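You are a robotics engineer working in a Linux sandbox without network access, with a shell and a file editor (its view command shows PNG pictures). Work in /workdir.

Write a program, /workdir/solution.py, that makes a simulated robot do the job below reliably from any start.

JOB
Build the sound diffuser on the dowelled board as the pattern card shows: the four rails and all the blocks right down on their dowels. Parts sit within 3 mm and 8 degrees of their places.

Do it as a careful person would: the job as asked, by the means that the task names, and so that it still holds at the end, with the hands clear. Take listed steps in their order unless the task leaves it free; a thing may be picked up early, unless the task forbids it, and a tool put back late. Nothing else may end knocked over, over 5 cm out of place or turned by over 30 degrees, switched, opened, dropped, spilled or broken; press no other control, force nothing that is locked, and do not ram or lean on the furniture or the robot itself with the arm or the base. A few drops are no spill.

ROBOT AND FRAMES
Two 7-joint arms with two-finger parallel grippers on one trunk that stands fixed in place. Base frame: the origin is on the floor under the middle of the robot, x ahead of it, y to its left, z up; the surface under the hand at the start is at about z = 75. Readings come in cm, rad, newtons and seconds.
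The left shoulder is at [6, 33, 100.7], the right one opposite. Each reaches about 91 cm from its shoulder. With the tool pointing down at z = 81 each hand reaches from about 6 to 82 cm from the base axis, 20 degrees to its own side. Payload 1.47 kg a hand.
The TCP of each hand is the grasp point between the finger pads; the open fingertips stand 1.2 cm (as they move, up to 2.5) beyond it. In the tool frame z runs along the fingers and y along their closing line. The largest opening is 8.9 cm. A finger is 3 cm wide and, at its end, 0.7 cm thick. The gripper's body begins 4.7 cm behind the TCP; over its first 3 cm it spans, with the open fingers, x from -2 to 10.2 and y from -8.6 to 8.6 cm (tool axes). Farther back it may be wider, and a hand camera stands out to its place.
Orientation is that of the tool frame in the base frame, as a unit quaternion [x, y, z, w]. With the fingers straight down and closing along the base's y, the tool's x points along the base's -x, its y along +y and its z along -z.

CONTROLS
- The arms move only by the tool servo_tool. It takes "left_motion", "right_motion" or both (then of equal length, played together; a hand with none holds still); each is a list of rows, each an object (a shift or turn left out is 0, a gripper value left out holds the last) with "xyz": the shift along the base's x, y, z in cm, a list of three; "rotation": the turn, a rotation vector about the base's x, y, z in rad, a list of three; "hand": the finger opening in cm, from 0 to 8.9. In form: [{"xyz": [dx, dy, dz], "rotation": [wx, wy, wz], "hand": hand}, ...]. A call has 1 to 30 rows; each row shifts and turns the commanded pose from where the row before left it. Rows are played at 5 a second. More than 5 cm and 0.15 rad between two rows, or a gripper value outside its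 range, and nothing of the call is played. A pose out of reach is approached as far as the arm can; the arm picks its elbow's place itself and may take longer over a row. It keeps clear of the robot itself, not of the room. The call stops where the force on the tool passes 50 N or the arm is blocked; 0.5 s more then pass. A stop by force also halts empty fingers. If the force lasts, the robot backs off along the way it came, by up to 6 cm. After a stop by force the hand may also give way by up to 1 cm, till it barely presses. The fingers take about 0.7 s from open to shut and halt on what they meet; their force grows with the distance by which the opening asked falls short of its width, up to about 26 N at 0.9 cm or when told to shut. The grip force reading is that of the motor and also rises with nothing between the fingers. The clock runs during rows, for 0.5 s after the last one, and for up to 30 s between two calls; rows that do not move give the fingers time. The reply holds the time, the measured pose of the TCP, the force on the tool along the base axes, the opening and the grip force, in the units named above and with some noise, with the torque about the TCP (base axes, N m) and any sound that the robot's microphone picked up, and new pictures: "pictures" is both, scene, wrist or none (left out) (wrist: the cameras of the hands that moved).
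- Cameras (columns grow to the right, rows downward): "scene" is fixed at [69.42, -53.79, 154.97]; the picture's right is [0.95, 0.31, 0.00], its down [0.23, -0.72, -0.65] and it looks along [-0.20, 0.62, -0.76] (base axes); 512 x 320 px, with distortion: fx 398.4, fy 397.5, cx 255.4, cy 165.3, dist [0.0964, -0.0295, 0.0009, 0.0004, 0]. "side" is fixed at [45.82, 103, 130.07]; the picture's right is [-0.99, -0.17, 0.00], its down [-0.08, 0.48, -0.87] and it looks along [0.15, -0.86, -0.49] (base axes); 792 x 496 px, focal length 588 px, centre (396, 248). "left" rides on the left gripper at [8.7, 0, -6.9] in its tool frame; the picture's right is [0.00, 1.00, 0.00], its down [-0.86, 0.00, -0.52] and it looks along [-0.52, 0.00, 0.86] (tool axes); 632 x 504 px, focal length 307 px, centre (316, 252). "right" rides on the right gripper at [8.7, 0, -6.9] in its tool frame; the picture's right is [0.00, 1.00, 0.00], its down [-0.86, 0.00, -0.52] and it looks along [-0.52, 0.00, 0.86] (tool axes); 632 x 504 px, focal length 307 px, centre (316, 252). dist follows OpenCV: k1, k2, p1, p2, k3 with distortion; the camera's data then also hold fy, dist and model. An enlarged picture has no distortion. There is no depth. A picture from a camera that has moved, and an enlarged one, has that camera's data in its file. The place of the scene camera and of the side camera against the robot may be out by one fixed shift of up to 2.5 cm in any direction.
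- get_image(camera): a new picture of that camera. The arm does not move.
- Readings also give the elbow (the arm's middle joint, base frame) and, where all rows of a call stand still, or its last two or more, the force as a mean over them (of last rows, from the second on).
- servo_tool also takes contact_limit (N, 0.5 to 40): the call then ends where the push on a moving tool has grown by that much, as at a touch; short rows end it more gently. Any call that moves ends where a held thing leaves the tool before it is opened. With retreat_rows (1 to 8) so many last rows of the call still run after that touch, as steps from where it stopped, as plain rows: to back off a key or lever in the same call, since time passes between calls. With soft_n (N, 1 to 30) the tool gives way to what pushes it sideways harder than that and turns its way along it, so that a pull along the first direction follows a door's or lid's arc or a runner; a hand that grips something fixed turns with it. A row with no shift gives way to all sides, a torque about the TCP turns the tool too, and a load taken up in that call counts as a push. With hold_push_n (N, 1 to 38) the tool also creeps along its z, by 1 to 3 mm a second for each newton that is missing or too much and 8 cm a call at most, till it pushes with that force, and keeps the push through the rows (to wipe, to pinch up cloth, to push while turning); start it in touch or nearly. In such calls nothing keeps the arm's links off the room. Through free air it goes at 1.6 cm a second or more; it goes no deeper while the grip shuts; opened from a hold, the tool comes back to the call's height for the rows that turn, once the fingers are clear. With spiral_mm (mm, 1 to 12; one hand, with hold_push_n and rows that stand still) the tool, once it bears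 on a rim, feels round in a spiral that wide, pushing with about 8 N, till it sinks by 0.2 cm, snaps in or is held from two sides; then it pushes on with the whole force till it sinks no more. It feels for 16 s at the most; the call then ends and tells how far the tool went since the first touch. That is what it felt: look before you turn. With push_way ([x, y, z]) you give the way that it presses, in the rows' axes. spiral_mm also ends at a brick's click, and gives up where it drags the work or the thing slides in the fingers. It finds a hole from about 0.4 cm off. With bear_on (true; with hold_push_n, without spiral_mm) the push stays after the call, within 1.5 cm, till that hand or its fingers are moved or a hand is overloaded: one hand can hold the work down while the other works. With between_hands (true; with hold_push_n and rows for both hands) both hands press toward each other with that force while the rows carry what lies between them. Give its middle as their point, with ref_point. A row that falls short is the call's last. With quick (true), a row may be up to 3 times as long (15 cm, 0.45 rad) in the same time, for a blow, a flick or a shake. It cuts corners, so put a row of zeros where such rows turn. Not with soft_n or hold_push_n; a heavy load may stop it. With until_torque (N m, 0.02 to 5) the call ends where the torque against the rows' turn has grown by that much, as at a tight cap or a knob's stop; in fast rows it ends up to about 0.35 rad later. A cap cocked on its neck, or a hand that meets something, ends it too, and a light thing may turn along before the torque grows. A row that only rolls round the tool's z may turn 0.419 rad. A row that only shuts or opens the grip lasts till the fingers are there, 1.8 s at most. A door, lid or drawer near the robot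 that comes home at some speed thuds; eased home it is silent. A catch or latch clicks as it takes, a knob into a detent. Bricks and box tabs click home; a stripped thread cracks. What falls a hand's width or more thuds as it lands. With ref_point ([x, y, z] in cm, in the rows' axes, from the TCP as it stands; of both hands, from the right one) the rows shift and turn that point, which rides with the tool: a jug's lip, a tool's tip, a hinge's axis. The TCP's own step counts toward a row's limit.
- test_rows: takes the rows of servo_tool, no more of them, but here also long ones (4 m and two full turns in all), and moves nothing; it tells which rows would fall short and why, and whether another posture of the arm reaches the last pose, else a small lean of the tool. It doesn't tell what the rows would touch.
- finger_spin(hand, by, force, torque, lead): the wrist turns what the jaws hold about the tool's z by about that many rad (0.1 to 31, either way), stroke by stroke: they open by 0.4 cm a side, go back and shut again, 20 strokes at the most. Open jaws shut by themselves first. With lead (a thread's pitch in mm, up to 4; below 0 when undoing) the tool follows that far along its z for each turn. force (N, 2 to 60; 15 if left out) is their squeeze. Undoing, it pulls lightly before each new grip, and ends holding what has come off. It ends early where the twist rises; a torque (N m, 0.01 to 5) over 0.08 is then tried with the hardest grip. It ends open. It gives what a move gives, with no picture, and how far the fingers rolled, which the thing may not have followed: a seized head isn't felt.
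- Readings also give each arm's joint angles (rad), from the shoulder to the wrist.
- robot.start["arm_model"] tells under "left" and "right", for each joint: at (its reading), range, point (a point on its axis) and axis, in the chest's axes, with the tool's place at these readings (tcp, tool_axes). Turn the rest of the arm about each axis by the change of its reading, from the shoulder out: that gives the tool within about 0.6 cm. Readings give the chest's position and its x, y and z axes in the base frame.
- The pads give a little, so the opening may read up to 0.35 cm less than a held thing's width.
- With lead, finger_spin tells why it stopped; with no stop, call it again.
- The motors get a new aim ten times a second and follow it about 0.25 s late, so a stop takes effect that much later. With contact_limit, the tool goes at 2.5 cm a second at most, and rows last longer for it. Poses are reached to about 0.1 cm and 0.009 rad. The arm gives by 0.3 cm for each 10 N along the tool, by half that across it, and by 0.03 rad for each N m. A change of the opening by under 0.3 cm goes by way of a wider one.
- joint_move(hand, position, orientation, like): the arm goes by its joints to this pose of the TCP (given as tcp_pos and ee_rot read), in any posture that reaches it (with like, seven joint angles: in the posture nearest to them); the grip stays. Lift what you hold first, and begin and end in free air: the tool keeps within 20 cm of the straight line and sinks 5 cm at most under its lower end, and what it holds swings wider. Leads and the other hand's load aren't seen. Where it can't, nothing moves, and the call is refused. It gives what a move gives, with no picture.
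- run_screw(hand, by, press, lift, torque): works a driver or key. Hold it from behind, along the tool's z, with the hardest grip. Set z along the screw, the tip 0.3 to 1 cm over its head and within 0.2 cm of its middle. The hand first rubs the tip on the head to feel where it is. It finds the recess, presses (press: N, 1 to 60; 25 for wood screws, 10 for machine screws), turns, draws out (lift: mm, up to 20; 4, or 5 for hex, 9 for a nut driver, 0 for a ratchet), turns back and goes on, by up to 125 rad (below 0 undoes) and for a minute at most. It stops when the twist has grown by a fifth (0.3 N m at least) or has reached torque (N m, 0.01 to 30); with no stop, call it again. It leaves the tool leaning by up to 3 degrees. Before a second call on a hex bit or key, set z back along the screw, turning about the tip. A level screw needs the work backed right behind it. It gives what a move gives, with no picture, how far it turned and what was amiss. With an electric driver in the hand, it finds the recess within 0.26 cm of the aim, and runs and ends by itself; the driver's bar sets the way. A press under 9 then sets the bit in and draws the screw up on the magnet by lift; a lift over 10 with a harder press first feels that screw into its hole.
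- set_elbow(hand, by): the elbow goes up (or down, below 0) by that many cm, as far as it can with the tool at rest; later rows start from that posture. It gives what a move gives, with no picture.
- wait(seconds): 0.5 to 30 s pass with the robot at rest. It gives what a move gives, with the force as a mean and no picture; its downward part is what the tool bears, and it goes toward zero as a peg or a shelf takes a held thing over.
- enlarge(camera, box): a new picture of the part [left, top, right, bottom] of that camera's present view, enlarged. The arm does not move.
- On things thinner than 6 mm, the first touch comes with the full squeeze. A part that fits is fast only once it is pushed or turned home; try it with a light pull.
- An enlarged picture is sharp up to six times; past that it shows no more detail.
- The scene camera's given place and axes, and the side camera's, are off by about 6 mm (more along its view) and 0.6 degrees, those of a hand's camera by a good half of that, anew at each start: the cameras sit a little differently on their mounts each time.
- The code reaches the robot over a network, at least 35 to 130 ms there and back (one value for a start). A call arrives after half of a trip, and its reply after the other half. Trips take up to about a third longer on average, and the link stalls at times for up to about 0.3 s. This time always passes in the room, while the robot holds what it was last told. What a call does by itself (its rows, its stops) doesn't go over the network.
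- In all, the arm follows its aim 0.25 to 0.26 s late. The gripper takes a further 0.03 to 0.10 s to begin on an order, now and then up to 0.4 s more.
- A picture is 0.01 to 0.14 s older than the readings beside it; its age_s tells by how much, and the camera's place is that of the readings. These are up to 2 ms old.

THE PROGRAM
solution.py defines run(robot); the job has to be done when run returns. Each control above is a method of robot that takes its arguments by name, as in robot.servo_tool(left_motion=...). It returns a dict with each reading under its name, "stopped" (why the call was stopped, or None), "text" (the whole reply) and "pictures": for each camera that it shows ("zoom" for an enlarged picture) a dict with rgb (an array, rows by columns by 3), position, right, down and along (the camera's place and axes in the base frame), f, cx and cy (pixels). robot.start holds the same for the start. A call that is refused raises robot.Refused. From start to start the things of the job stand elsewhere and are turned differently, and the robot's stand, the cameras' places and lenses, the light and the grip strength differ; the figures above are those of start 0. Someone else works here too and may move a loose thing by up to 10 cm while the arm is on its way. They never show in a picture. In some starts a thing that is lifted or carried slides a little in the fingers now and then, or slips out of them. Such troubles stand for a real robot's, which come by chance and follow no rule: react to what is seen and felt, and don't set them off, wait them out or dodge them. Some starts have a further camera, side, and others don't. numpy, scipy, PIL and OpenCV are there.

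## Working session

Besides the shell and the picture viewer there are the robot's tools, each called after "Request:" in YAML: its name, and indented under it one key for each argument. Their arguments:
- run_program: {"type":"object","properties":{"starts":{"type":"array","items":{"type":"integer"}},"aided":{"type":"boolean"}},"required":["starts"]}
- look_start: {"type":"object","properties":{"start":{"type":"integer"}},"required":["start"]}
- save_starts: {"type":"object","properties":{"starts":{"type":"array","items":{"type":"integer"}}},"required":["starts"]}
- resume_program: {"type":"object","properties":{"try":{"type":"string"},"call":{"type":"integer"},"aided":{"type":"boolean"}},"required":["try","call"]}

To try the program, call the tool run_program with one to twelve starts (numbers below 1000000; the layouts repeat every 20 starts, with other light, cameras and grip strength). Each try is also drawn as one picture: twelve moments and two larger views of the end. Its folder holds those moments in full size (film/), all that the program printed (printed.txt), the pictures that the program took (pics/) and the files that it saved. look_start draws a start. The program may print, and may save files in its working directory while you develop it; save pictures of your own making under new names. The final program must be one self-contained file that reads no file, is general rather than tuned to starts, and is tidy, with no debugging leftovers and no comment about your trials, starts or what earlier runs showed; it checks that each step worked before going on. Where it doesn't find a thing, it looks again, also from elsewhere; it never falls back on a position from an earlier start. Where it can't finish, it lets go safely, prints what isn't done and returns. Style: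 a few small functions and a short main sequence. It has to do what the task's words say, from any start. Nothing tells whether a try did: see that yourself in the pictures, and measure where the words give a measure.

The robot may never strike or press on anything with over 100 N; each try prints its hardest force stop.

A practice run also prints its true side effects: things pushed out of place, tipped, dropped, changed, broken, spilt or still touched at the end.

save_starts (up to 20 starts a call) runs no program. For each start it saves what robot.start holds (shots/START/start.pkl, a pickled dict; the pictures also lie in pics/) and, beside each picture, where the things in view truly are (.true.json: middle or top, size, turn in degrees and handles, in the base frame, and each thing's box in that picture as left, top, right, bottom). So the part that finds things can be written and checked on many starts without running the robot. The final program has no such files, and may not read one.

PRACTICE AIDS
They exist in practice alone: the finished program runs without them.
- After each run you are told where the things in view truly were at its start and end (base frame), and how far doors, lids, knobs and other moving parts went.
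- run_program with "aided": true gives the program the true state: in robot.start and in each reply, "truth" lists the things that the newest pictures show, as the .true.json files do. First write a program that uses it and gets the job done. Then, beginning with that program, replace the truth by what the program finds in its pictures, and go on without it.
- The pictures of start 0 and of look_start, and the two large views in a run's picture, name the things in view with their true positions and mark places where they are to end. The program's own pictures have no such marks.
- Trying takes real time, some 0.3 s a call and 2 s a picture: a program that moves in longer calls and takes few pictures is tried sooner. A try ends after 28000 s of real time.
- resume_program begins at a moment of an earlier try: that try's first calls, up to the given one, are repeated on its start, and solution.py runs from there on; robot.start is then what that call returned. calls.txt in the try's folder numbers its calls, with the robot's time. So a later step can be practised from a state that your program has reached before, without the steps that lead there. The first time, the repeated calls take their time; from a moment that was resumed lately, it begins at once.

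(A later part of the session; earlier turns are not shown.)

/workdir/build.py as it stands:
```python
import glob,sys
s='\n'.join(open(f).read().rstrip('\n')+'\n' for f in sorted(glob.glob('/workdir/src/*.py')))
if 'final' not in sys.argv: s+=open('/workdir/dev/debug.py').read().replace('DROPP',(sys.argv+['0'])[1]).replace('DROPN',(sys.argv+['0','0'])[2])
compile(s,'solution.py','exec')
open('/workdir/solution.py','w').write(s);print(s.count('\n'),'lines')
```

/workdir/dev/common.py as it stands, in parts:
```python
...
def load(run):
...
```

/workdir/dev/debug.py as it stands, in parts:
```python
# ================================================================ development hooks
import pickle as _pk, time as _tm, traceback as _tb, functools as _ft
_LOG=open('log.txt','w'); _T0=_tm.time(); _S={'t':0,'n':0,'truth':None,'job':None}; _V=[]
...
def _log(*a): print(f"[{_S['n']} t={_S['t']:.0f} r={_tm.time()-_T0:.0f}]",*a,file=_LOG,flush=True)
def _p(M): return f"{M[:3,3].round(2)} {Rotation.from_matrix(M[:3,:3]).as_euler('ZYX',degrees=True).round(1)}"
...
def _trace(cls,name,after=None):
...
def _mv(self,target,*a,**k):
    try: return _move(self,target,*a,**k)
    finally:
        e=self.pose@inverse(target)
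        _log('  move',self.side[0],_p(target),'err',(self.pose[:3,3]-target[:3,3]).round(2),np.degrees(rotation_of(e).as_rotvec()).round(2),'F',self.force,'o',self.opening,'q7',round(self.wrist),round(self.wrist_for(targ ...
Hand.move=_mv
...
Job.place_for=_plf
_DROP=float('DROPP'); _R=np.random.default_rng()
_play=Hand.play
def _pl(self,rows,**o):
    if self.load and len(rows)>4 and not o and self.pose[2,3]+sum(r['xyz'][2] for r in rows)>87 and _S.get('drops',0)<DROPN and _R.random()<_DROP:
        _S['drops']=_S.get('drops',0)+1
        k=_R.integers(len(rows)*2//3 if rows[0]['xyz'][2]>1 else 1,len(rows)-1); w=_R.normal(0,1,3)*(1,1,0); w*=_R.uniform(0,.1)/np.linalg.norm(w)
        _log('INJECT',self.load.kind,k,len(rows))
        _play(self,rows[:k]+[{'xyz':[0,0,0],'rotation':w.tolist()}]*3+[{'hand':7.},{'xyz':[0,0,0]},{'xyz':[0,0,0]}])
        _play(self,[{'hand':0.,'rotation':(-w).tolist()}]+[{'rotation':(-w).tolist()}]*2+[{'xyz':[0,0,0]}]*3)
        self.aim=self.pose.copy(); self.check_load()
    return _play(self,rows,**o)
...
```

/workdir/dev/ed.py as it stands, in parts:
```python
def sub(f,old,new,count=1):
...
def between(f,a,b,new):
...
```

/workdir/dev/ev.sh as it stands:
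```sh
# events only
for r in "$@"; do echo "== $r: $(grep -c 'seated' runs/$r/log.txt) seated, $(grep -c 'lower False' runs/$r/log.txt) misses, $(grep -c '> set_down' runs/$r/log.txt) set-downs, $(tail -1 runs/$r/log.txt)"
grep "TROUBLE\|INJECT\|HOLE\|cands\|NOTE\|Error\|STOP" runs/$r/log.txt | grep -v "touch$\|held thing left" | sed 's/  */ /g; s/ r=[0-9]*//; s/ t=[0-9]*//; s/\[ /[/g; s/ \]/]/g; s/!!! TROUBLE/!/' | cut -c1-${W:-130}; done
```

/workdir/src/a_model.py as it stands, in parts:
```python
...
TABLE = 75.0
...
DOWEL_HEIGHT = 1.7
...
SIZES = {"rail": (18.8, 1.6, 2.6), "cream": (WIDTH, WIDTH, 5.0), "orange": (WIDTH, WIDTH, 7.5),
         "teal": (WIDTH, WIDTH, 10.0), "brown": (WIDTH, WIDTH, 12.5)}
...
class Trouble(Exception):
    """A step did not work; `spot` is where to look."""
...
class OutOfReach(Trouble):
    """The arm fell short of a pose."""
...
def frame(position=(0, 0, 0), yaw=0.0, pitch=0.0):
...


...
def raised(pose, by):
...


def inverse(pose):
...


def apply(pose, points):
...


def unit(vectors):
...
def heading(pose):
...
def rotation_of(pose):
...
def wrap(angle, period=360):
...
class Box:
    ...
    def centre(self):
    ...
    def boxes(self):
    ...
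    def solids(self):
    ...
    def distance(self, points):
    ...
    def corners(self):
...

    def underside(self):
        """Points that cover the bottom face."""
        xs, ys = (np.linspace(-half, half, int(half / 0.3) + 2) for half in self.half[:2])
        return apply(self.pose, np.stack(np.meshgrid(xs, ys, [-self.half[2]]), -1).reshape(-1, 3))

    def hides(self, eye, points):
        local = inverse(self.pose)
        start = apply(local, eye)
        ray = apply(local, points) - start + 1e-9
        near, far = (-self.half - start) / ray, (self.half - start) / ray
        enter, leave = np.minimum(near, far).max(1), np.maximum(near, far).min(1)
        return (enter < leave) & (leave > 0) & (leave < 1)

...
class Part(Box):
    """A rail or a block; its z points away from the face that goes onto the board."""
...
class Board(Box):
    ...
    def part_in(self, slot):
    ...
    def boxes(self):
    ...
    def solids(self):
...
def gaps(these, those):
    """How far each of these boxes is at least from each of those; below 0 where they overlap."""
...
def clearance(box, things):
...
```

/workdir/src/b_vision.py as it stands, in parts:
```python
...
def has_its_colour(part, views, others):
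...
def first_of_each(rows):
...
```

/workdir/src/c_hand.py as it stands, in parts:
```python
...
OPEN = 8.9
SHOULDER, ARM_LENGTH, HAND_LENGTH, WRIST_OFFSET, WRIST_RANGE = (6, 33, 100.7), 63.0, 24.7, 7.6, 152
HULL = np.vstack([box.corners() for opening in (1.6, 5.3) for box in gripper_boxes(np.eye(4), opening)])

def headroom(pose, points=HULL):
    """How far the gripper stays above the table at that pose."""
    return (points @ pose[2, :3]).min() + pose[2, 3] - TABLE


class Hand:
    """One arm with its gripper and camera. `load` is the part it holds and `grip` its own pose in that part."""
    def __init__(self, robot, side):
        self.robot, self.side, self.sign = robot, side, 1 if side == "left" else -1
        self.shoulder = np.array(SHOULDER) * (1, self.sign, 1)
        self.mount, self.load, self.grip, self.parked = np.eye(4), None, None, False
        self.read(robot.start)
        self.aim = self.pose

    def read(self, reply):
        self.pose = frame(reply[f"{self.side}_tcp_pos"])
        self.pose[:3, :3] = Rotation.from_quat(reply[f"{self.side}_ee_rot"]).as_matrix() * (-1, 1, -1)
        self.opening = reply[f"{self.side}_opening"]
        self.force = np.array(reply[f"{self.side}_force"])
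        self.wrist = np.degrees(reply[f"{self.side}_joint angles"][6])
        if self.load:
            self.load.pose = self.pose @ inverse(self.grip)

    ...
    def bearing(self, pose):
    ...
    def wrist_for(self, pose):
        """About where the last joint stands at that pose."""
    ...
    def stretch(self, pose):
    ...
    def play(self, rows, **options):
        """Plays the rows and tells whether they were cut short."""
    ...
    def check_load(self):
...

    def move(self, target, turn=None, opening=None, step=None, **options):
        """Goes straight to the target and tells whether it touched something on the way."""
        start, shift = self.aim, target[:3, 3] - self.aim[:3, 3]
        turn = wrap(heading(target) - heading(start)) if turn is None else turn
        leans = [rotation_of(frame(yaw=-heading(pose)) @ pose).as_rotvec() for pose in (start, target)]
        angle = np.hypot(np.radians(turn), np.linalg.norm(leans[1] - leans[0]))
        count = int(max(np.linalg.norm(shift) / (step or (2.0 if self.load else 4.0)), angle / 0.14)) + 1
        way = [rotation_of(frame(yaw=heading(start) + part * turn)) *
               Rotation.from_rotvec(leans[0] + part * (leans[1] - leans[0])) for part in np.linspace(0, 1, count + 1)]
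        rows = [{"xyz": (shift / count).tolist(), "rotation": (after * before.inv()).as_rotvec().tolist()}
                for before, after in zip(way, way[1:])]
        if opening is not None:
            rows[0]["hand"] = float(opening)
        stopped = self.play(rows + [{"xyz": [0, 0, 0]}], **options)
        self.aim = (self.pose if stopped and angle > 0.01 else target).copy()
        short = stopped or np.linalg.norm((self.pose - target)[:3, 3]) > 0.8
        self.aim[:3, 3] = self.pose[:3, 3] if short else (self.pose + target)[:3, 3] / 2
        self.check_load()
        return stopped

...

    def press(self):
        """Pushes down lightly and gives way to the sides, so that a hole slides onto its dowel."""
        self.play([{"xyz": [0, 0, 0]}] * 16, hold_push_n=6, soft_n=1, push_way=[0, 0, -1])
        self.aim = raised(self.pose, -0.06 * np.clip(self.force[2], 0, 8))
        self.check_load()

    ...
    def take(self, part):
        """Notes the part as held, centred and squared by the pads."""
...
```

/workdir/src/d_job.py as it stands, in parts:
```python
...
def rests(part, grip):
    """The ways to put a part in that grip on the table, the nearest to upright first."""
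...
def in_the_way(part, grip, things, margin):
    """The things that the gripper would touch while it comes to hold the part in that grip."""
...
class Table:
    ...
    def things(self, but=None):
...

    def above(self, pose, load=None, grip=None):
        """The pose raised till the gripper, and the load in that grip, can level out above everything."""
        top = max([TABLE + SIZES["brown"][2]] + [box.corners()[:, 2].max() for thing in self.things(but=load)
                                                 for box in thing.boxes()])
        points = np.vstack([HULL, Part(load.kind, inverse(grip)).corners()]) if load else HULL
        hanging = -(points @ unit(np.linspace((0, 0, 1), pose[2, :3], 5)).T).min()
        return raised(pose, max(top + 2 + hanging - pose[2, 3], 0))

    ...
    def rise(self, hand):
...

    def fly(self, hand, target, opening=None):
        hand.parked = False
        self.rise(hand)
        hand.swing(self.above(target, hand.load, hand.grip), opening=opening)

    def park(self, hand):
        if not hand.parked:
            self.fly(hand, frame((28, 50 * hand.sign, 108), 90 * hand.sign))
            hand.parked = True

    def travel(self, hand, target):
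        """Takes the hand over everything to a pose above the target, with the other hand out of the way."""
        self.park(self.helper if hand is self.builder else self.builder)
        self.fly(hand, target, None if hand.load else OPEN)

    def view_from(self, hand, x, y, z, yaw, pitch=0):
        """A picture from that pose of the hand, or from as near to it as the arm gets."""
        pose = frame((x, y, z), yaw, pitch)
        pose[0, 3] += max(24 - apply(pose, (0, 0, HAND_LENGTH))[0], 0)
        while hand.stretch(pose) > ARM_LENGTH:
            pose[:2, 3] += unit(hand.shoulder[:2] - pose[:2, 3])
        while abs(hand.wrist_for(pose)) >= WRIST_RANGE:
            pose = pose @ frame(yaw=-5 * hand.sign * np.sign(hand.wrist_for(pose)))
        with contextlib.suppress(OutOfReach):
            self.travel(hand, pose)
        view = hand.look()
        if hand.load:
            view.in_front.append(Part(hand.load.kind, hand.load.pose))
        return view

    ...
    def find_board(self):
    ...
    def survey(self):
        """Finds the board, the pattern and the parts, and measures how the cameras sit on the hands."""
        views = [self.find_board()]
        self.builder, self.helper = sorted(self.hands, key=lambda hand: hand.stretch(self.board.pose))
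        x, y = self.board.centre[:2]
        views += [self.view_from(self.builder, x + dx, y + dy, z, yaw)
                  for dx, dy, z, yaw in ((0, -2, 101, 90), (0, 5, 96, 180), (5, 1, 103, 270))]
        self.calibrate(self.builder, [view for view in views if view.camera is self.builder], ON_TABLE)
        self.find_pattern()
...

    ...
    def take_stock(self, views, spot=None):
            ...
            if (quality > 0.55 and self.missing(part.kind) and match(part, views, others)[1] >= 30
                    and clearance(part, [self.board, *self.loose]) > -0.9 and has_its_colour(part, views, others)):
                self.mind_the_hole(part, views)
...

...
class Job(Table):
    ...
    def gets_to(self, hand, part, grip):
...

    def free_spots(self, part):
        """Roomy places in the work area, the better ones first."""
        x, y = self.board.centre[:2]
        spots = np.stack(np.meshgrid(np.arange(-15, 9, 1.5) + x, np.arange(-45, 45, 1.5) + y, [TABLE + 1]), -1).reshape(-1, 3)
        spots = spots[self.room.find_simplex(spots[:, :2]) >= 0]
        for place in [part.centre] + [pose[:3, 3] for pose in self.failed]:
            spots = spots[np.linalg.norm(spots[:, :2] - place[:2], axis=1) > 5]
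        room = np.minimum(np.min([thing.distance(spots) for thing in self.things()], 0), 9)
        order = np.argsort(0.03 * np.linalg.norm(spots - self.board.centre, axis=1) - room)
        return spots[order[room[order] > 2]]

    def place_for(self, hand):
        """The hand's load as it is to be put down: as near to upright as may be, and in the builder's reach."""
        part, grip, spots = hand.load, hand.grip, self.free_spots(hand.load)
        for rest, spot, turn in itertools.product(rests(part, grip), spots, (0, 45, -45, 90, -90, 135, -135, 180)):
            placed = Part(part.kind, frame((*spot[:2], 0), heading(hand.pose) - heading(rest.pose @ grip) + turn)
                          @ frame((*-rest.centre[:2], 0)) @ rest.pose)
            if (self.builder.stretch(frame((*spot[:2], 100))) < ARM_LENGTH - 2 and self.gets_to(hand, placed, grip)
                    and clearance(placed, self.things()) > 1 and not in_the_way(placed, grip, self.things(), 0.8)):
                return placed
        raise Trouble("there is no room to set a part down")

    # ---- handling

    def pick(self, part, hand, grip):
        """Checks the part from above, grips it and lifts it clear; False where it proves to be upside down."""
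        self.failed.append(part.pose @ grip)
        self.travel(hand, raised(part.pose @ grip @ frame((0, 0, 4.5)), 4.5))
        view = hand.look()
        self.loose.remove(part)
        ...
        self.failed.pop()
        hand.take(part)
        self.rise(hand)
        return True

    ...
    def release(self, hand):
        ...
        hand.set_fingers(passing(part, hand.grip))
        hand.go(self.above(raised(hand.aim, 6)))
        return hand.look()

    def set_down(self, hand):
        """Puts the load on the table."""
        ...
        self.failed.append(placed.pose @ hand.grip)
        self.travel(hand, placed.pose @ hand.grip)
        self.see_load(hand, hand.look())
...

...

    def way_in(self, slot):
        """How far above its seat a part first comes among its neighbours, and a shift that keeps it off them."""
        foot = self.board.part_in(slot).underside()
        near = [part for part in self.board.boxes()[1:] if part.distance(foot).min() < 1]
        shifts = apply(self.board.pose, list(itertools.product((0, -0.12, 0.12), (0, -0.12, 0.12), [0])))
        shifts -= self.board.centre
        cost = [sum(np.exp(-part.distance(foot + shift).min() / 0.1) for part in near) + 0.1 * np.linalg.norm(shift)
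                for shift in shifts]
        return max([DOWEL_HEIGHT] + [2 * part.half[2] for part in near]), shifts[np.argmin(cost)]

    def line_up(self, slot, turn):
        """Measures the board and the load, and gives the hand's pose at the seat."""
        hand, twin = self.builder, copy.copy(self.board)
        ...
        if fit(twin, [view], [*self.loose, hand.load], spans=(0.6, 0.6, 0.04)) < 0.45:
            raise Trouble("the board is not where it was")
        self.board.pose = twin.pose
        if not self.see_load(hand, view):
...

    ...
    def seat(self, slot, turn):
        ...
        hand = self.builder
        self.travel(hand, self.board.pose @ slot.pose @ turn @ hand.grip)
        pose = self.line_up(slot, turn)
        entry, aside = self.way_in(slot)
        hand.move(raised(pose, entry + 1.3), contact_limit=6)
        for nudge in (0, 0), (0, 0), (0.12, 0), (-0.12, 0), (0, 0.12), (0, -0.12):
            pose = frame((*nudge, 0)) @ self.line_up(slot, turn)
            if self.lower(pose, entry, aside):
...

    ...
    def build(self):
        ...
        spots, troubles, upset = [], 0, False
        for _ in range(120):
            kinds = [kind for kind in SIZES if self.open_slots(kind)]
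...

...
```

```bash
cd /workdir && python3 - <<'E'
exec(open('/workdir/dev/ed.py').read())
f='src/a_model.py'
between(f,'    def underside(self):','    def hides(','''    def grid(self):
        """Points all through the box, 3 cm apart at the most."""
        steps = (np.linspace(-half, half, int(half / 1.5) + 2) for half in self.half)
        return apply(self.pose, list(itertools.product(*steps)))

''')
f='src/c_hand.py'
sub(f,'''        self.aim = self.pose

''','''        self.aim, self.usual = self.pose, self.joints

''')
sub(f,'''        self.wrist = np.degrees(reply[f"{self.side}_joint angles"][6])
''','''        self.joints = np.degrees(reply[f"{self.side}_joint angles"])
''')
sub(f,'''def headroom(''','''def rows_between(start, target, turn, step):
    """Servo rows from one pose to another; the heading changes by `turn`, and the lean evenly along with it."""
    shift = target[:3, 3] - start[:3, 3]
    first, last = (rotation_of(frame(yaw=-heading(pose)) @ pose).as_rotvec() for pose in (start, target))
    angle = np.hypot(np.radians(turn), np.linalg.norm(last - first))
    count = int(max(np.linalg.norm(shift) / step, angle / max(0.14, step / 30))) + 1
    way = [rotation_of(frame(yaw=heading(start) + share * turn)) * Rotation.from_rotvec(first + share * (last - first))
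           for share in np.linspace(0, 1, count + 1)]
    return [{"xyz": (shift / count).tolist(), "rotation": (after * before.inv()).as_rotvec().tolist()}
            for before, after in zip(way, way[1:])]


def headroom(''')
between(f,'    def move(self','    def press(','''    def is_at(self, pose):
        error = inverse(pose) @ self.pose
        return np.linalg.norm(error[:3, 3]) < 0.8 and rotation_of(error).magnitude() < 0.05

    def turn_to(self, target):
        """The change of heading that leads to the target the way round that the wrist allows."""
        rough = self.sign * (self.wrist_for(target) - self.joints[6]) + self.bearing(target) - self.bearing(self.aim)
        return rough + wrap(heading(target) - heading(self.aim) - rough)

    def can_follow(self, lifted, over, target):
        """Whether the arm can rise to the first pose, swing to the second and come down to the third."""
        rows = rows_between(self.aim, lifted, 0, 20) + rows_between(lifted, over, self.turn_to(over), 10)
        rows += rows_between(over, target, 0, 20)
        return "fall short" not in self.robot.test_rows(**{f"{self.side}_motion": rows[:30]})["text"]

    def move(self, target, turn=None, opening=None, step=None, **options):
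        """Goes straight to the target and tells whether it touched something on the way."""
        turn = wrap(heading(target) - heading(self.aim)) if turn is None else turn
        rows = rows_between(self.aim, target, turn, step or (2.0 if self.load else 4.0))
        if opening is not None:
            rows[0]["hand"] = float(opening)
        stopped = self.play(rows + [{"xyz": [0, 0, 0]}], **options)
        level = stopped and len(rows) * np.linalg.norm(rows[0]["rotation"]) < 0.01
        arrived = not stopped and self.is_at(target)
        self.aim = (target if arrived or level else self.pose).copy()
        self.aim[:3, 3] = (self.pose + target)[:3, 3] / 2 if arrived else self.pose[:3, 3]
        self.check_load()
        return stopped

    def go(self, target, **options):
        """Goes to the target through free air."""
        if self.move(target, **options):
            raise Trouble("the hand met something on its way", self.pose[:3, 3])
        if not self.is_at(target):
            raise OutOfReach("the arm did not get where it should")

    def tangled(self):
        return self.joints[5] < 15 or abs(self.joints[4]) > 75

    def untangle(self):
        """Brings the wrist back to its usual posture, in front of the shoulder."""
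        try:
            self.read(self.robot.joint_move(hand=self.side, position=[42, 30 * self.sign, 108], orientation=[1, 0, 0, 0],
                                            like=np.radians([*self.usual[:6], 0]).tolist()))
        except self.robot.Refused as refusal:
            raise OutOfReach("the arm does not get back to its usual posture") from refusal
        self.aim = self.pose

''')
f='src/d_job.py'
between(f,'    def above(self','    def park(self','''    def above(self, pose, load=None, grip=None, way=None):
        """The pose raised till the gripper, and the load in that grip, can level out over things.

        These are all things, or where a way is given, those that stand along it.
        """
        tops = np.vstack([[0, 0, 0]] + [box.grid() if way is not None else box.corners()
                                        for thing in self.things(but=load) for box in thing.solids()])
        points = np.vstack([HULL, Part(load.kind, inverse(grip)).grid()]) if load else HULL
        heights = points @ unit(np.linspace((0, 0, 1), pose[2, :3], 5)).T
        if way is None:
            under = max(tops[:, 2].max(), TABLE + SIZES["brown"][2])
        else:
            aside = np.linalg.norm(tops[:, None, :2] - way, axis=2).min(1)
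            radii = np.sqrt(np.maximum(np.square(points).sum(1)[:, None] - heights ** 2, 0))
            under = np.where(aside < radii[..., None] + 2.5, tops[:, 2], TABLE + 2).max(2)
        return raised(pose, max((under + 2 - heights).max() - pose[2, 3], 0))

    # ---- going places

    def route(self, hand, target):
        """The poses over the hand and over the target between which it passes everything. Loads are carried low."""
        way = np.linspace(hand.aim[:2, 3], target[:2, 3], 30) if hand.load else None
        return [self.above(pose, hand.load, hand.grip, way) for pose in (hand.aim, target)]

    def fly(self, hand, target):
        hand.parked = False
        if hand.tangled() and not hand.load:
            hand.move(raised(self.above(hand.aim), 6))
            hand.untangle()
        lifted, over = self.route(hand, target)
        if lifted[2, 3] > hand.aim[2, 3] + 0.3:
            hand.go(lifted)
        hand.go(over, turn=hand.turn_to(over), opening=None if hand.load else OPEN)

''')
sub(f,'''        self.fly(hand, target, None if hand.load else OPEN)
''','''        self.fly(hand, target)
''')
sub(f,'''                    and clearance(part, [self.board, *self.loose]) > -0.9 and has_its_colour(part, views, others)):''','''                    and clearance(part, [self.board, *self.loose]) > -0.9 and self.card.distance(part.centre) > 0.5
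                    and has_its_colour(part, views, others)):''')
between(f,'    def free_spots(','    # ---- handling','''    def free_spots(self, part):
        """Roomy places in the work area; best those near the part and the board and away from the table's edge."""
        spots = self.board.centre + list(itertools.product(np.arange(-15, 9, 1.5), np.arange(-45, 45, 1.5), [0]))
        spots = spots[self.room.find_simplex(spots[:, :2]) >= 0]
        for place in [part.centre] + [pose[:3, 3] for pose in self.failed]:
            spots = spots[np.linalg.norm(spots[:, :2] - place[:2], axis=1) > 5]
        room = np.minimum(np.min([thing.distance(spots) for thing in self.things()], 0), 8)
        cost = sum(0.04 * np.linalg.norm(spots - thing.centre, axis=1) for thing in (part, self.board))
        cost += 0.3 * np.maximum(self.board.centre[0] - 7 - spots[:, 0], 0) - room
        spots = spots[[index for index in np.argsort(cost) if room[index] > 2]]
        return spots[first_of_each(spots / 4)]

    def place_for(self, hand):
        """The hand's load as it is to be put down: as near to upright as may be, and in the builder's reach."""
        part, grip, spots = hand.load, hand.grip, self.free_spots(hand.load)
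        for rest, spot, turn in itertools.product(rests(part, grip), spots, (0, 45, -45, 90, -90, 135, -135, 180)):
            yaw = heading(hand.pose) - heading(rest.pose @ grip) + turn
            placed = Part(part.kind, frame((*spot[:2], 0), yaw) @ frame((*-rest.centre[:2], 0)) @ rest.pose)
            pose = placed.pose @ grip
            if (self.builder.stretch(frame((*spot[:2], 100))) < ARM_LENGTH - 2 and self.gets_to(hand, placed, grip)
                    and clearance(placed, self.things()) > 1 and not in_the_way(placed, grip, self.things(), 0.8)
                    and hand.can_follow(*self.route(hand, pose), pose)):
                return placed
        raise Trouble("there is no room to set a part down")

''')
sub(f,'''        """Checks the part from above, grips it and lifts it clear; False where it proves to be upside down."""
        self.failed.append(part.pose @ grip)
        self.travel(hand, raised(part.pose @ grip @ frame((0, 0, 4.5)), 4.5))
''','''        """Checks the part from above and grips it; False where it proves that this grip will not do."""
        pose = part.pose @ grip
        self.failed.append(pose)
        self.make_ready(hand)
        lookout = raised(pose @ frame((0, 0, 4.5)), 4.5)
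        if not hand.can_follow(*self.route(hand, lookout), pose):
            return False
        self.fly(hand, lookout)
''')
sub(f,'''        hand.take(part)
        self.rise(hand)
''','''        hand.take(part)
''')
between(f,'    def fly(self','    def view_from','''    def fly(self, hand, target):
        """Takes the hand over everything to a pose above the target."""
        lifted, over = self.route(hand, target)
        hand.parked = False
        if lifted[2, 3] > hand.aim[2, 3] + 0.3:
            hand.go(lifted)
        hand.go(over, turn=hand.turn_to(over), opening=None if hand.load else OPEN)

    def straighten(self, hand):
        if hand.tangled() and not hand.load:
            hand.move(raised(self.above(hand.aim), 6))
            hand.untangle()

    def park(self, hand):
        if not hand.parked:
            self.straighten(hand)
            self.fly(hand, frame((28, 50 * hand.sign, 108), 90 * hand.sign))
            hand.parked = True

    def make_ready(self, hand):
        """Gets the other hand out of the way, and this one into its usual posture."""
        self.park(self.helper if hand is self.builder else self.builder)
        self.straighten(hand)

''')
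sub(f,'''        with contextlib.suppress(OutOfReach):
            self.travel(hand, pose)
''','''        self.make_ready(hand)
        with contextlib.suppress(OutOfReach):
            self.fly(hand, pose)
''')
sub(f,"self.travel(hand, placed.pose @ hand.grip)","self.fly(hand, placed.pose @ hand.grip)")
sub(f,"self.travel(hand, self.board.pose","self.fly(hand, self.board.pose")
sub(f,'''        hand.go(self.above(raised(hand.aim, 6)))
''','''        hand.move(self.above(raised(hand.aim, 6)))
''')
between(f,'    def way_in(','    def line_up','''    def way_in(self, slot):
        """How far above its seat a part first comes among its neighbours, and a shift that keeps it off them."""
        seated = self.board.part_in(slot)
        near = [part for part in self.board.boxes()[1:] if clearance(seated, [part]) < 1]
        if not near:
            return DOWEL_HEIGHT, np.zeros(3)
        shifts = list(itertools.product((0, -0.12, 0.12), (0, -0.12, 0.12), [0])) @ self.board.pose[:3, :3].T
        spaces = gaps([Part(slot.kind, frame(shift) @ seated.pose) for shift in shifts], near)
        cost = np.exp(-spaces / 0.1).sum(1) + 0.1 * np.linalg.norm(shifts, axis=1)
        return max(2 * part.half[2] for part in near), shifts[cost.argmin()]

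''')
sub(f,'''            raise Trouble("the board is not where it was")
''','''            self.find_board()
            raise Trouble("the board was not where it had been")
''')
sub(f,'''        pose = self.line_up(slot, turn)
        entry, aside = self.way_in(slot)
        hand.move(raised(pose, entry + 1.3), contact_limit=6)
''','''        entry, aside = self.way_in(slot)
        if hand.load.centre[2] > self.board.part_in(slot).centre[2] + entry + 3.5:
            hand.move(raised(self.line_up(slot, turn), entry + 1.3), contact_limit=6)
''')
sub(f,'''            self.rise(hand)
            if hand.load:
                if hand is self.builder:
                    self.find_board()
                self.set_down(hand)
''','''            if hand.load:
                self.set_down(hand)
''')
sub(f,"for _ in range(120):","for _ in range(200):")
f='dev/debug.py'
sub(f,"'q7',round(self.wrist),","'q',self.joints[4:].round(),")
sub(f,"import pickle as _pk,","import warnings; warnings.simplefilter('ignore')\nimport pickle as _pk,")
sub(f,"and self.pose[2,3]+sum(r['xyz'][2] for r in rows)>87 ","")
sub(f,"_DROP=float","""_cf=Hand.can_follow
def _cfo(self,a,b,c):
    r=_cf(self,a,b,c)
    if not r: _log('  move cannot',_p(c))
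    return r
Hand.can_follow=_cfo
_trace(Hand,'untangle',lambda s,r:s.joints.round())
_DROP=float""")
sub(f,"rows[0]['xyz'][2]>1 else 1,len(rows)-1)","rows[0]['xyz'][2]>1 else 1,len(rows))")
sub(f,"len(rows)>4 and","len(rows)>3 and")
E
grep -n "underside\|self.travel\|\.swing\|\.wrist\b\|rise(" src/*.py; python3 build.py 0.1 3; wc -l src/*; for s in 0 1; do W=150 bash dev/ev.sh 016_start$s | grep -v "arm did\|NOTE"; done
```

```text
1454 lines
  286 src/a_model.py
  363 src/b_vision.py
  142 src/c_hand.py
  541 src/d_job.py
 1332 total
== 016_start0: 6 seated, 0 misses, 8 set-downs, [397 t=851 r=1256] end
[88] INJECT teal 6 9
[90] ! a teal part slipped out of the fingers [58.15 44.57 90.87]
[100] cands cream ['0.97[50.7 56.8 77.5][0. 0. 1.]', '0.90[40.1 -0.3 77.5][0. 0. 1.]', '0.78[39.4 41.8 77.5][0. 0. 1.]']
[100] cands orange ['0.91[58.9 56.3 78.8][0. 0. 1.]', '0.72[44.9 44. 77.1][1. 0. 0.]', '0.60[64.7 42.2 78.8][0. 0. 1.]']
[100] cands teal ['0.97[52.7 43. 79.1][0.87 -0.01 0.5]', '0.97[52.7 43. 79.1][0.87 -0. 0.5]', '0.97[52.7 43. 79.1][0.87 -0. 0.5]']
[106] INJECT rail 8 16
[108] ! a rail part slipped out of the fingers [55.35 21.61 90.91]
[118] cands rail ['0.90[55.6 23.8 79.7][0.15 0.51 0.84]', '0.62[55.7 24.9 79.7][0.08 0.99 -0.11]', '0.59[84.7 25.6 76.3][0. 0. 1.]']
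[173] INJECT cream 14 18
[175] ! a cream part slipped out of the fingers [53.71 30.32 92.07]
[185] cands cream ['0.96[40.2 -0.2 77.5][0. 0. 1.]', '0.96[52. 34.6 77.1][1. 0. 0.]', '0.96[52. 34.6 77.1][1. 0. 0.]']
[218] HOLE cream@[46.8 55.5 77.5] [-89.4 0. 180.]
[265] INJECT cream 3 16
[267] ! a cream part slipped out of the fingers [46.55 -2.78 97.01]
[278] cands cream ['0.89[39.4 -0.1 77.1][1. 0. 0.]', '0.76[39.3 -0.4 76.6][1. -0.04 -0.09]', '0.56[50. 24.5 77.5][0. 0. 1.]']
== 016_start1: 0 seated, 0 misses, 6 set-downs, [276 t=478 r=825] end
[34] INJECT rail 6 9
[36] ! a rail part slipped out of the fingers [51.12 3.11 87.46]
[47] cands rail ['0.95[47.9 8. 76.3][0. 0. 1.]', '0.95[48.3 37.6 76.3][0. 0. 1.]', '0.89[51.9 -0.8 75.8][0. 1. 0.]']
[47] cands orange ['0.93[46.4 -8.2 78.8][0. 0. 1.]', '0.93[46.4 -8.2 78.8][0. 0. 1.]', '0.93[46.4 -8.2 78.8][0. 0. 1.]']
[96] INJECT rail 7 11
[101] INJECT rail 1 13
[103] ! a rail part slipped out of the fingers [49.15 4.48 90.83]
[114] cands rail ['0.98[47.9 8. 76.3][0. 0. 1.]', '0.97[50.1 -0.7 78.2][0.26 0.96 0.04]', '0.97[50.1 -0.7 78.2][0.26 0.96 0.04]']
[114] cands teal ['0.92[55.3 -11.5 80.][0. 0. 1.]', '0.66[59.5 -6. 77.1][1. 0. 0.]', '0.44[59.3 -6.3 80.][0.76 0.17 0.63]']
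```

```bash
cd /workdir && ls && wc -l src/*.py && cat src/a_model.py
```

```text
build.py
dev
dump.py
dump.txt
mont.py
pics
runs
shots
solution.py
src
src_013
start0
  286 src/a_model.py
  363 src/b_vision.py
  142 src/c_hand.py
  541 src/d_job.py
 1332 total
"""Builds the sound diffuser: four rails, then the blocks from the shortest to the tallest.

All parts are found and followed with the hand cameras, by fitting their edges. Lengths are in cm,
angles in degrees, and a pose is a 4 x 4 matrix in the base frame. A hand's pose has its z pointing
up along the fingers, its y along their closing line and its x away from its camera.
"""
import contextlib
import copy
import itertools

import cv2
import numpy as np
from scipy.optimize import linear_sum_assignment
from scipy.spatial import Delaunay
from scipy.spatial.transform import Rotation

TABLE = 75.0
BOARD_SIZE = (20.58, 20.58, 1.8)
DOWEL_HEIGHT = 1.7
PITCH = 4.31
RAIL_LINE, RAIL_SHIFT, RAIL_HOLE = 9.5, 0.8, 6.02
WIDTH = 4.12
SIZES = {"rail": (18.8, 1.6, 2.6), "cream": (WIDTH, WIDTH, 5.0), "orange": (WIDTH, WIDTH, 7.5),
         "teal": (WIDTH, WIDTH, 10.0), "brown": (WIDTH, WIDTH, 12.5)}
COLOURS = ("cream", "orange", "teal", "brown")
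SHADES = {"rail": (1.5, 0.19, 0.2), "cream": (1.57, 0.19, 0.33), "orange": (1.43, 0.55, 0.74),
          "teal": (1.41, -0.28, 0.14), "brown": (1.31, 0.4, 0.31)}
FINGER = ((3.3, 0.75, 0.0), (3.3, 1.25, 1.1), (4.0, 2.7, 4.2), (4.0, 3.9, 5.3), (4.0, 5.1, 6.5))


class Trouble(Exception):
    """A step did not work; `spot` is where to look."""

    def __init__(self, what, spot=None):
        super().__init__(what)
        self.spot = spot


class OutOfReach(Trouble):
    """The arm fell short of a pose."""


# ---------------------------------------------------------------- shapes

def frame(position=(0, 0, 0), yaw=0.0, pitch=0.0):
    pose = np.eye(4)
    if yaw or pitch:
        pose[:3, :3] = Rotation.from_euler("ZY", [yaw, pitch], degrees=True).as_matrix()
    pose[:3, 3] = position
    return pose


def twist(step):
    """The pose reached by a shift and a rotation vector (rad), given as six numbers."""
    pose = frame(step[:3])
    pose[:3, :3] = Rotation.from_rotvec(step[3:]).as_matrix()
    return pose


def raised(pose, by):
    return frame((0, 0, by)) @ pose


def inverse(pose):
    return np.linalg.inv(pose)


def apply(pose, points):
    return np.asarray(points) @ pose[:3, :3].T + pose[:3, 3]


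def unit(vectors):
    return vectors / np.maximum(np.linalg.norm(vectors, axis=-1, keepdims=True), 1e-9)


def heading(pose):
    return np.degrees(np.arctan2(-pose[0, 1], pose[1, 1]))


def rotation_of(pose):
    return Rotation.from_matrix(pose[:3, :3])


def wrap(angle, period=360):
    return (angle + period / 2) % period - period / 2


def ring(centre, radius, angles):
    """Points and tangents of a level circle."""
    out = np.c_[np.cos(angles), np.sin(angles), 0 * angles]
    return centre + radius * out, np.cross([0, 0, 1], out)


QUARTER_TURNS = [twist(np.r_[0, 0, 0, turn]).round() for turn in Rotation.create_group("O").as_rotvec()]
FACES_UP = [np.eye(4), frame(pitch=90), frame(yaw=90, pitch=90)]
CORNERS = np.array(list(itertools.product((-1, 1), repeat=3)))


class Box:
    """A box with slightly rounded edges; its pose is that of its middle."""

    def __init__(self, pose, size, rounding=0.0):
        self.pose, self.half, self.rounding = pose, np.array(size) / 2, rounding

    @property
    def centre(self):
        return self.pose[:3, 3]

    def boxes(self):
        return [self]

    def solids(self):
        return self.boxes()

    def extents(self, axes):
        """The box's lengths along the axes of a frame that is given in its own."""
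        return 2 * self.half @ abs(axes[:3, :3])

    def tops(self):
        return [(np.eye(4), self.half)]

    def distance(self, points):
        return np.linalg.norm(np.maximum(abs(apply(inverse(self.pose), points)) - self.half, 0), axis=-1)

    def corners(self):
        return apply(self.pose, self.half * CORNERS)

    def grid(self):
        """Points all through the box, 3 cm apart at the most."""
        steps = (np.linspace(-half, half, int(half / 1.5) + 2) for half in self.half)
        return apply(self.pose, list(itertools.product(*steps)))

    def hides(self, eye, points):
        local = inverse(self.pose)
        start = apply(local, eye)
        ray = apply(local, points) - start + 1e-9
        near, far = (-self.half - start) / ray, (self.half - start) / ray
        enter, leave = np.minimum(near, far).max(1), np.maximum(near, far).min(1)
        return (enter < leave) & (leave > 0) & (leave < 1)

    def contour(self, view):
        """Points and tangents along the edges that face the camera."""
        eye = apply(inverse(self.pose), view.eye)
        reach = np.linalg.norm(eye)
        points, tangents = [], []
        for a, sb, sc in itertools.product(range(3), (-1, 1), (-1, 1)):
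            along, nb, nc = np.roll(np.eye(3), -a, 0) * [[1], [sb], [sc]]
            corner = (nb + nc) * self.half
            facing = np.array([(eye - corner) @ nb, (eye - corner) @ nc])
            widths = facing * 2 * abs(np.array([nc, nb]) @ self.half) * view.f / reach ** 2
            if facing.max() <= 0 or ((widths > 0) & (widths < 2.5)).any():
                continue
            out = unit(nb + nc) if facing.min() > 0 else unit(abs(facing[1]) * nb + abs(facing[0]) * nc)
            count = int(np.clip(2 * self.half[a] * view.f / reach / 7, 3, 24))
            steps = np.linspace(-1, 1, count) * (self.half[a] - 0.35)
            points.append(corner + self.rounding * (out - nb - nc) + np.outer(steps, along))
            tangents.append(np.tile(along, (count, 1)))
        return self.in_base(points, tangents)

    def in_base(self, points, tangents):
        empty = [np.zeros((0, 3))]
        return apply(self.pose, np.vstack(empty + points)), np.vstack(empty + tangents) @ self.pose[:3, :3].T


class Part(Box):
    """A rail or a block; its z points away from the face that goes onto the board."""

    def __init__(self, kind, pose):
        super().__init__(pose, SIZES[kind], 0.06 if kind == "rail" else 0.1)
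        self.kind = kind

    def width(self, grip):
        return 2 * self.half[abs(grip[:3, 1]).argmax()]

    def turns_from_upright(self):
        up = self.pose[2, :3]
        axis = abs(up).argmax()
        return 0 if axis == 2 and up[2] > 0 else 1 if axis == 0 or (axis == 1 and self.kind != "rail") else 2

    def stands(self):
        return self.pose[2, 2] > 0.999 and self.centre[2] - self.half[2] < TABLE + 0.1

    def uppermost(self):
        """A turn that brings the part's z to the face that is uppermost now."""
        return max(QUARTER_TURNS, key=lambda turn: (self.pose @ turn)[2, 2])

    def flattened(self, turn=None):
        """The part lying flat on the table at this place, with the z side of `turn` uppermost."""
        turn = self.uppermost() if turn is None else turn
        position = (*self.centre[:2], TABLE + self.extents(turn)[2] / 2)
        return Part(self.kind, frame(position, heading(self.pose @ turn)) @ turn.T)

    def contour(self, view):
        points, tangents = super().contour(view)
        if self.kind == "rail" and apply(inverse(self.pose), view.eye)[2] > self.half[2]:
            holes = [ring([x, 0, self.half[2]], 0.33, np.arange(8) * np.pi / 4) for x in (-RAIL_HOLE, RAIL_HOLE)]
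            more = self.in_base(*map(list, zip(*holes)))
            points, tangents = np.vstack([points, more[0]]), np.vstack([tangents, more[1]])
        return points, tangents


class Slot:
    """The place of one part, in the board's frame."""

    def __init__(self, kind, x, y, yaw=0):
        self.kind, self.filled = kind, False
        self.pose = frame((x, y, (BOARD_SIZE[2] + SIZES[kind][2]) / 2), yaw)

    def dowels(self):
        spots = ((-RAIL_HOLE, 0.3), (RAIL_HOLE, 0.3)) if self.kind == "rail" else ((0, 0.4),)
        return [(apply(self.pose, [x, 0, -SIZES[self.kind][2] / 2]), radius) for x, radius in spots]


class Board(Box):
    """The board with its dowels and with the parts that sit on it."""

    def __init__(self, pose):
        super().__init__(pose, BOARD_SIZE, 0.06)
        self.kind = "board"
        sides = [frame(yaw=yaw) @ frame((RAIL_LINE, RAIL_SHIFT, 0), 90) for yaw in (0, 90, 180, 270)]
        self.rails = [Slot("rail", *side[:2, 3], heading(side)) for side in sides]
        self.lay_out([["cream"] * 4] * 4)

    def lay_out(self, pattern):
        self.slots = self.rails + [Slot(pattern[i][j], (i - 1.5) * PITCH, (j - 1.5) * PITCH)
                                   for i in range(4) for j in range(4)]

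    def part_in(self, slot):
        return Part(slot.kind, self.pose @ slot.pose)

    def boxes(self):
        return [self] + [self.part_in(slot) for slot in self.slots if slot.filled]

    def dowels(self):
        return [dowel for slot in self.slots if not slot.filled for dowel in slot.dowels()]

    def solids(self):
        return self.boxes() + [Box(self.pose @ frame(foot), (2 * radius, 2 * radius, 3)) for foot, radius in self.dowels()]

    def tops(self):
        return super().tops() + [(slot.pose, np.array(SIZES[slot.kind]) / 2) for slot in self.slots if slot.filled]

    def contour(self, view):
        eye = apply(inverse(self.pose), view.eye)
        points, tangents = [], []
        for foot, radius in self.dowels():
            ray = eye - foot
            if np.hypot(*ray[:2]) > 0.25 * ray[2]:
                bearing = np.arctan2(ray[1], ray[0])
                arc, arc_tangents = ring(foot, radius, bearing + np.array([-0.7, 0, 0.7]))
                flanks = ring(foot, radius, bearing + np.array([-1, 1]) * np.pi / 2)[0]
                points += [arc, flanks + [0, 0, 0.4], flanks + [0, 0, 0.9]]
                tangents += [arc_tangents, np.tile([0, 0, 1.0], (4, 1))]
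        pieces = [super().contour(view), self.in_base(points, tangents)]
        pieces += [part.contour(view) for part in self.boxes()[1:]]
        return np.vstack([piece[0] for piece in pieces]), np.vstack([piece[1] for piece in pieces])


def gaps(these, those):
    """How far each of these boxes is at least from each of those; below 0 where they overlap."""
    pairs = np.broadcast_arrays(np.array([box.pose.T for box in these])[:, None], [box.pose.T for box in those])
    (axes, others), apart = (poses[..., :3, :3] for poses in pairs), (pairs[0] - pairs[1])[..., 3, :3, None]
    crossed = np.cross(axes[..., None, :], others[..., None, :, :]).reshape(len(these), len(those), 9, 3)
    lines = unit(np.concatenate([axes, others, crossed + 1e-6], 2))
    spans = (abs(lines @ axes.swapaxes(2, 3)) @ np.array([box.half for box in these])[:, None, :, None] +
             abs(lines @ others.swapaxes(2, 3)) @ np.array([box.half for box in those])[:, :, None])
    return (abs(lines @ apart) - spans).max((2, 3))


def clearance(box, things):
    return gaps([box], [other for thing in things for other in thing.boxes()]).min()


def fingertip(opening):
    """How far the fingertips stand beyond the TCP."""
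    return np.sqrt(5.5 ** 2 - (opening / 2 - 0.9) ** 2) - 3.0


def gripper_boxes(pose, opening):
    """The gripper as boxes: five for each finger, then its body, the camera, the wrist and the forearm."""
    tip, side = fingertip(opening), opening / 2
    shapes = [((0, sign * (side + thickness / 2), start + 2 - tip), (width, thickness, 4.0))
              for sign, (width, thickness, start) in itertools.product((-1, 1), FINGER)]
    shapes += [((0, 0, 9.5), (4.6, 10.6, 9.8)), ((-8.7, 0, 9.3), (3.2, 2.8, 6.0)),
               ((1.2, 0, 10.5), (10.0, 10.6, 6.0)), ((0, 0, 24), (18, 18, 16))]
    return [Box(pose @ frame(middle), size) for middle, size in shapes]
```

```bash
cd /workdir && cat src/c_hand.py
```

```text
# ---------------------------------------------------------------- moving

OPEN = 8.9
SHOULDER, ARM_LENGTH, HAND_LENGTH, WRIST_OFFSET, WRIST_RANGE = (6, 33, 100.7), 63.0, 24.7, 7.6, 152
HULL = np.vstack([box.corners() for opening in (1.6, 5.3) for box in gripper_boxes(np.eye(4), opening)])


def rows_between(start, target, turn, step):
    """Servo rows from one pose to another; the heading changes by `turn`, and the lean evenly along with it."""
    shift = target[:3, 3] - start[:3, 3]
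    first, last = (rotation_of(frame(yaw=-heading(pose)) @ pose).as_rotvec() for pose in (start, target))
    angle = np.hypot(np.radians(turn), np.linalg.norm(last - first))
    count = int(max(np.linalg.norm(shift) / step, angle / max(0.14, step / 30))) + 1
    way = [rotation_of(frame(yaw=heading(start) + share * turn)) * Rotation.from_rotvec(first + share * (last - first))
           for share in np.linspace(0, 1, count + 1)]
    return [{"xyz": (shift / count).tolist(), "rotation": (after * before.inv()).as_rotvec().tolist()}
            for before, after in zip(way, way[1:])]


def headroom(pose, points=HULL):
    """How far the gripper stays above the table at that pose."""
    return (points @ pose[2, :3]).min() + pose[2, 3] - TABLE


class Hand:
    """One arm with its gripper and camera. `load` is the part it holds and `grip` its own pose in that part."""

    def __init__(self, robot, side):
        self.robot, self.side, self.sign = robot, side, 1 if side == "left" else -1
        self.shoulder = np.array(SHOULDER) * (1, self.sign, 1)
        self.mount, self.load, self.grip, self.parked = np.eye(4), None, None, False
        self.read(robot.start)
        self.aim, self.usual = self.pose, self.joints

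    def read(self, reply):
        self.pose = frame(reply[f"{self.side}_tcp_pos"])
        self.pose[:3, :3] = Rotation.from_quat(reply[f"{self.side}_ee_rot"]).as_matrix() * (-1, 1, -1)
        self.opening = reply[f"{self.side}_opening"]
        self.force = np.array(reply[f"{self.side}_force"])
        self.joints = np.degrees(reply[f"{self.side}_joint angles"])
        if self.load:
            self.load.pose = self.pose @ inverse(self.grip)

    def look(self):
        picture = self.robot.get_image(camera=self.side)["pictures"][self.side]
        return View(picture, self, self.pose, self.opening)

    def bearing(self, pose):
        x, y = pose[:2, 3] - self.shoulder[:2]
        return np.degrees(np.arctan2(y, x))

    def wrist_for(self, pose):
        """About where the last joint stands at that pose."""
        return wrap(self.sign * (heading(pose) - self.bearing(pose)) - 180)

    def stretch(self, pose):
        x, y, z = apply(inverse(pose), self.shoulder)
        return np.hypot(np.hypot(x, y) - WRIST_OFFSET, z - HAND_LENGTH)

    def reaches(self, pose):
        in_front = apply(pose, (0, 0, HAND_LENGTH))[0] > 20
        return in_front and self.stretch(pose) <= ARM_LENGTH and abs(self.wrist_for(pose)) < WRIST_RANGE

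    def play(self, rows, **options):
        """Plays the rows and tells whether they were cut short."""
        for first in range(0, len(rows), 30):
            reply = self.robot.servo_tool(**{f"{self.side}_motion": rows[first:first + 30]}, **options)
            self.read(reply)
            if reply["stopped"]:
                return True
        return False

    def check_load(self):
        if self.load and self.opening < self.load.width(self.grip) - 0.6:
            lost, self.load = self.load, None
            raise Trouble(f"a {lost.kind} part slipped out of the fingers", lost.centre)

    def is_at(self, pose):
        error = inverse(pose) @ self.pose
        return np.linalg.norm(error[:3, 3]) < 0.8 and rotation_of(error).magnitude() < 0.05

    def turn_to(self, target):
        """The change of heading that leads to the target the way round that the wrist allows."""
        rough = self.sign * (self.wrist_for(target) - self.joints[6]) + self.bearing(target) - self.bearing(self.aim)
        return rough + wrap(heading(target) - heading(self.aim) - rough)

    def can_follow(self, lifted, over, target):
        """Whether the arm can rise to the first pose, swing to the second and come down to the third."""
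        rows = rows_between(self.aim, lifted, 0, 20) + rows_between(lifted, over, self.turn_to(over), 10)
        rows += rows_between(over, target, 0, 20)
        return "fall short" not in self.robot.test_rows(**{f"{self.side}_motion": rows[:30]})["text"]

    def move(self, target, turn=None, opening=None, step=None, **options):
        """Goes straight to the target and tells whether it touched something on the way."""
        turn = wrap(heading(target) - heading(self.aim)) if turn is None else turn
        rows = rows_between(self.aim, target, turn, step or (2.0 if self.load else 4.0))
        if opening is not None:
            rows[0]["hand"] = float(opening)
        stopped = self.play(rows + [{"xyz": [0, 0, 0]}], **options)
        level = stopped and len(rows) * np.linalg.norm(rows[0]["rotation"]) < 0.01
        arrived = not stopped and self.is_at(target)
        self.aim = (target if arrived or level else self.pose).copy()
        self.aim[:3, 3] = (self.pose + target)[:3, 3] / 2 if arrived else self.pose[:3, 3]
        self.check_load()
        return stopped

    def go(self, target, **options):
        """Goes to the target through free air."""
        if self.move(target, **options):
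            raise Trouble("the hand met something on its way", self.pose[:3, 3])
        if not self.is_at(target):
            raise OutOfReach("the arm did not get where it should")

    def tangled(self):
        return self.joints[5] < 15 or abs(self.joints[4]) > 75

    def untangle(self):
        """Brings the wrist back to its usual posture, in front of the shoulder."""
        try:
            self.read(self.robot.joint_move(hand=self.side, position=[42, 30 * self.sign, 108], orientation=[1, 0, 0, 0],
                                            like=np.radians([*self.usual[:6], 0]).tolist()))
        except self.robot.Refused as refusal:
            raise OutOfReach("the arm does not get back to its usual posture") from refusal
        self.aim = self.pose

    def press(self):
        """Pushes down lightly and gives way to the sides, so that a hole slides onto its dowel."""
        self.play([{"xyz": [0, 0, 0]}] * 16, hold_push_n=6, soft_n=1, push_way=[0, 0, -1])
        self.aim = raised(self.pose, -0.06 * np.clip(self.force[2], 0, 8))
        self.check_load()

    def set_fingers(self, opening):
        self.play([{"hand": float(min(opening, OPEN))}, {"xyz": [0, 0, 0]}])

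    def take(self, part):
        """Notes the part as held, centred and squared by the pads."""
        local = inverse(self.pose) @ part.pose
        side = local[:3, abs(local[1, :3]).argmax()]
        square = twist(np.r_[0, 0, 0, np.cross(side * np.sign(side[1]), (0, 1, 0))])
        local[:3, :3], local[1, 3] = square[:3, :3] @ local[:3, :3], 0
        self.load, self.grip = part, inverse(local)
```

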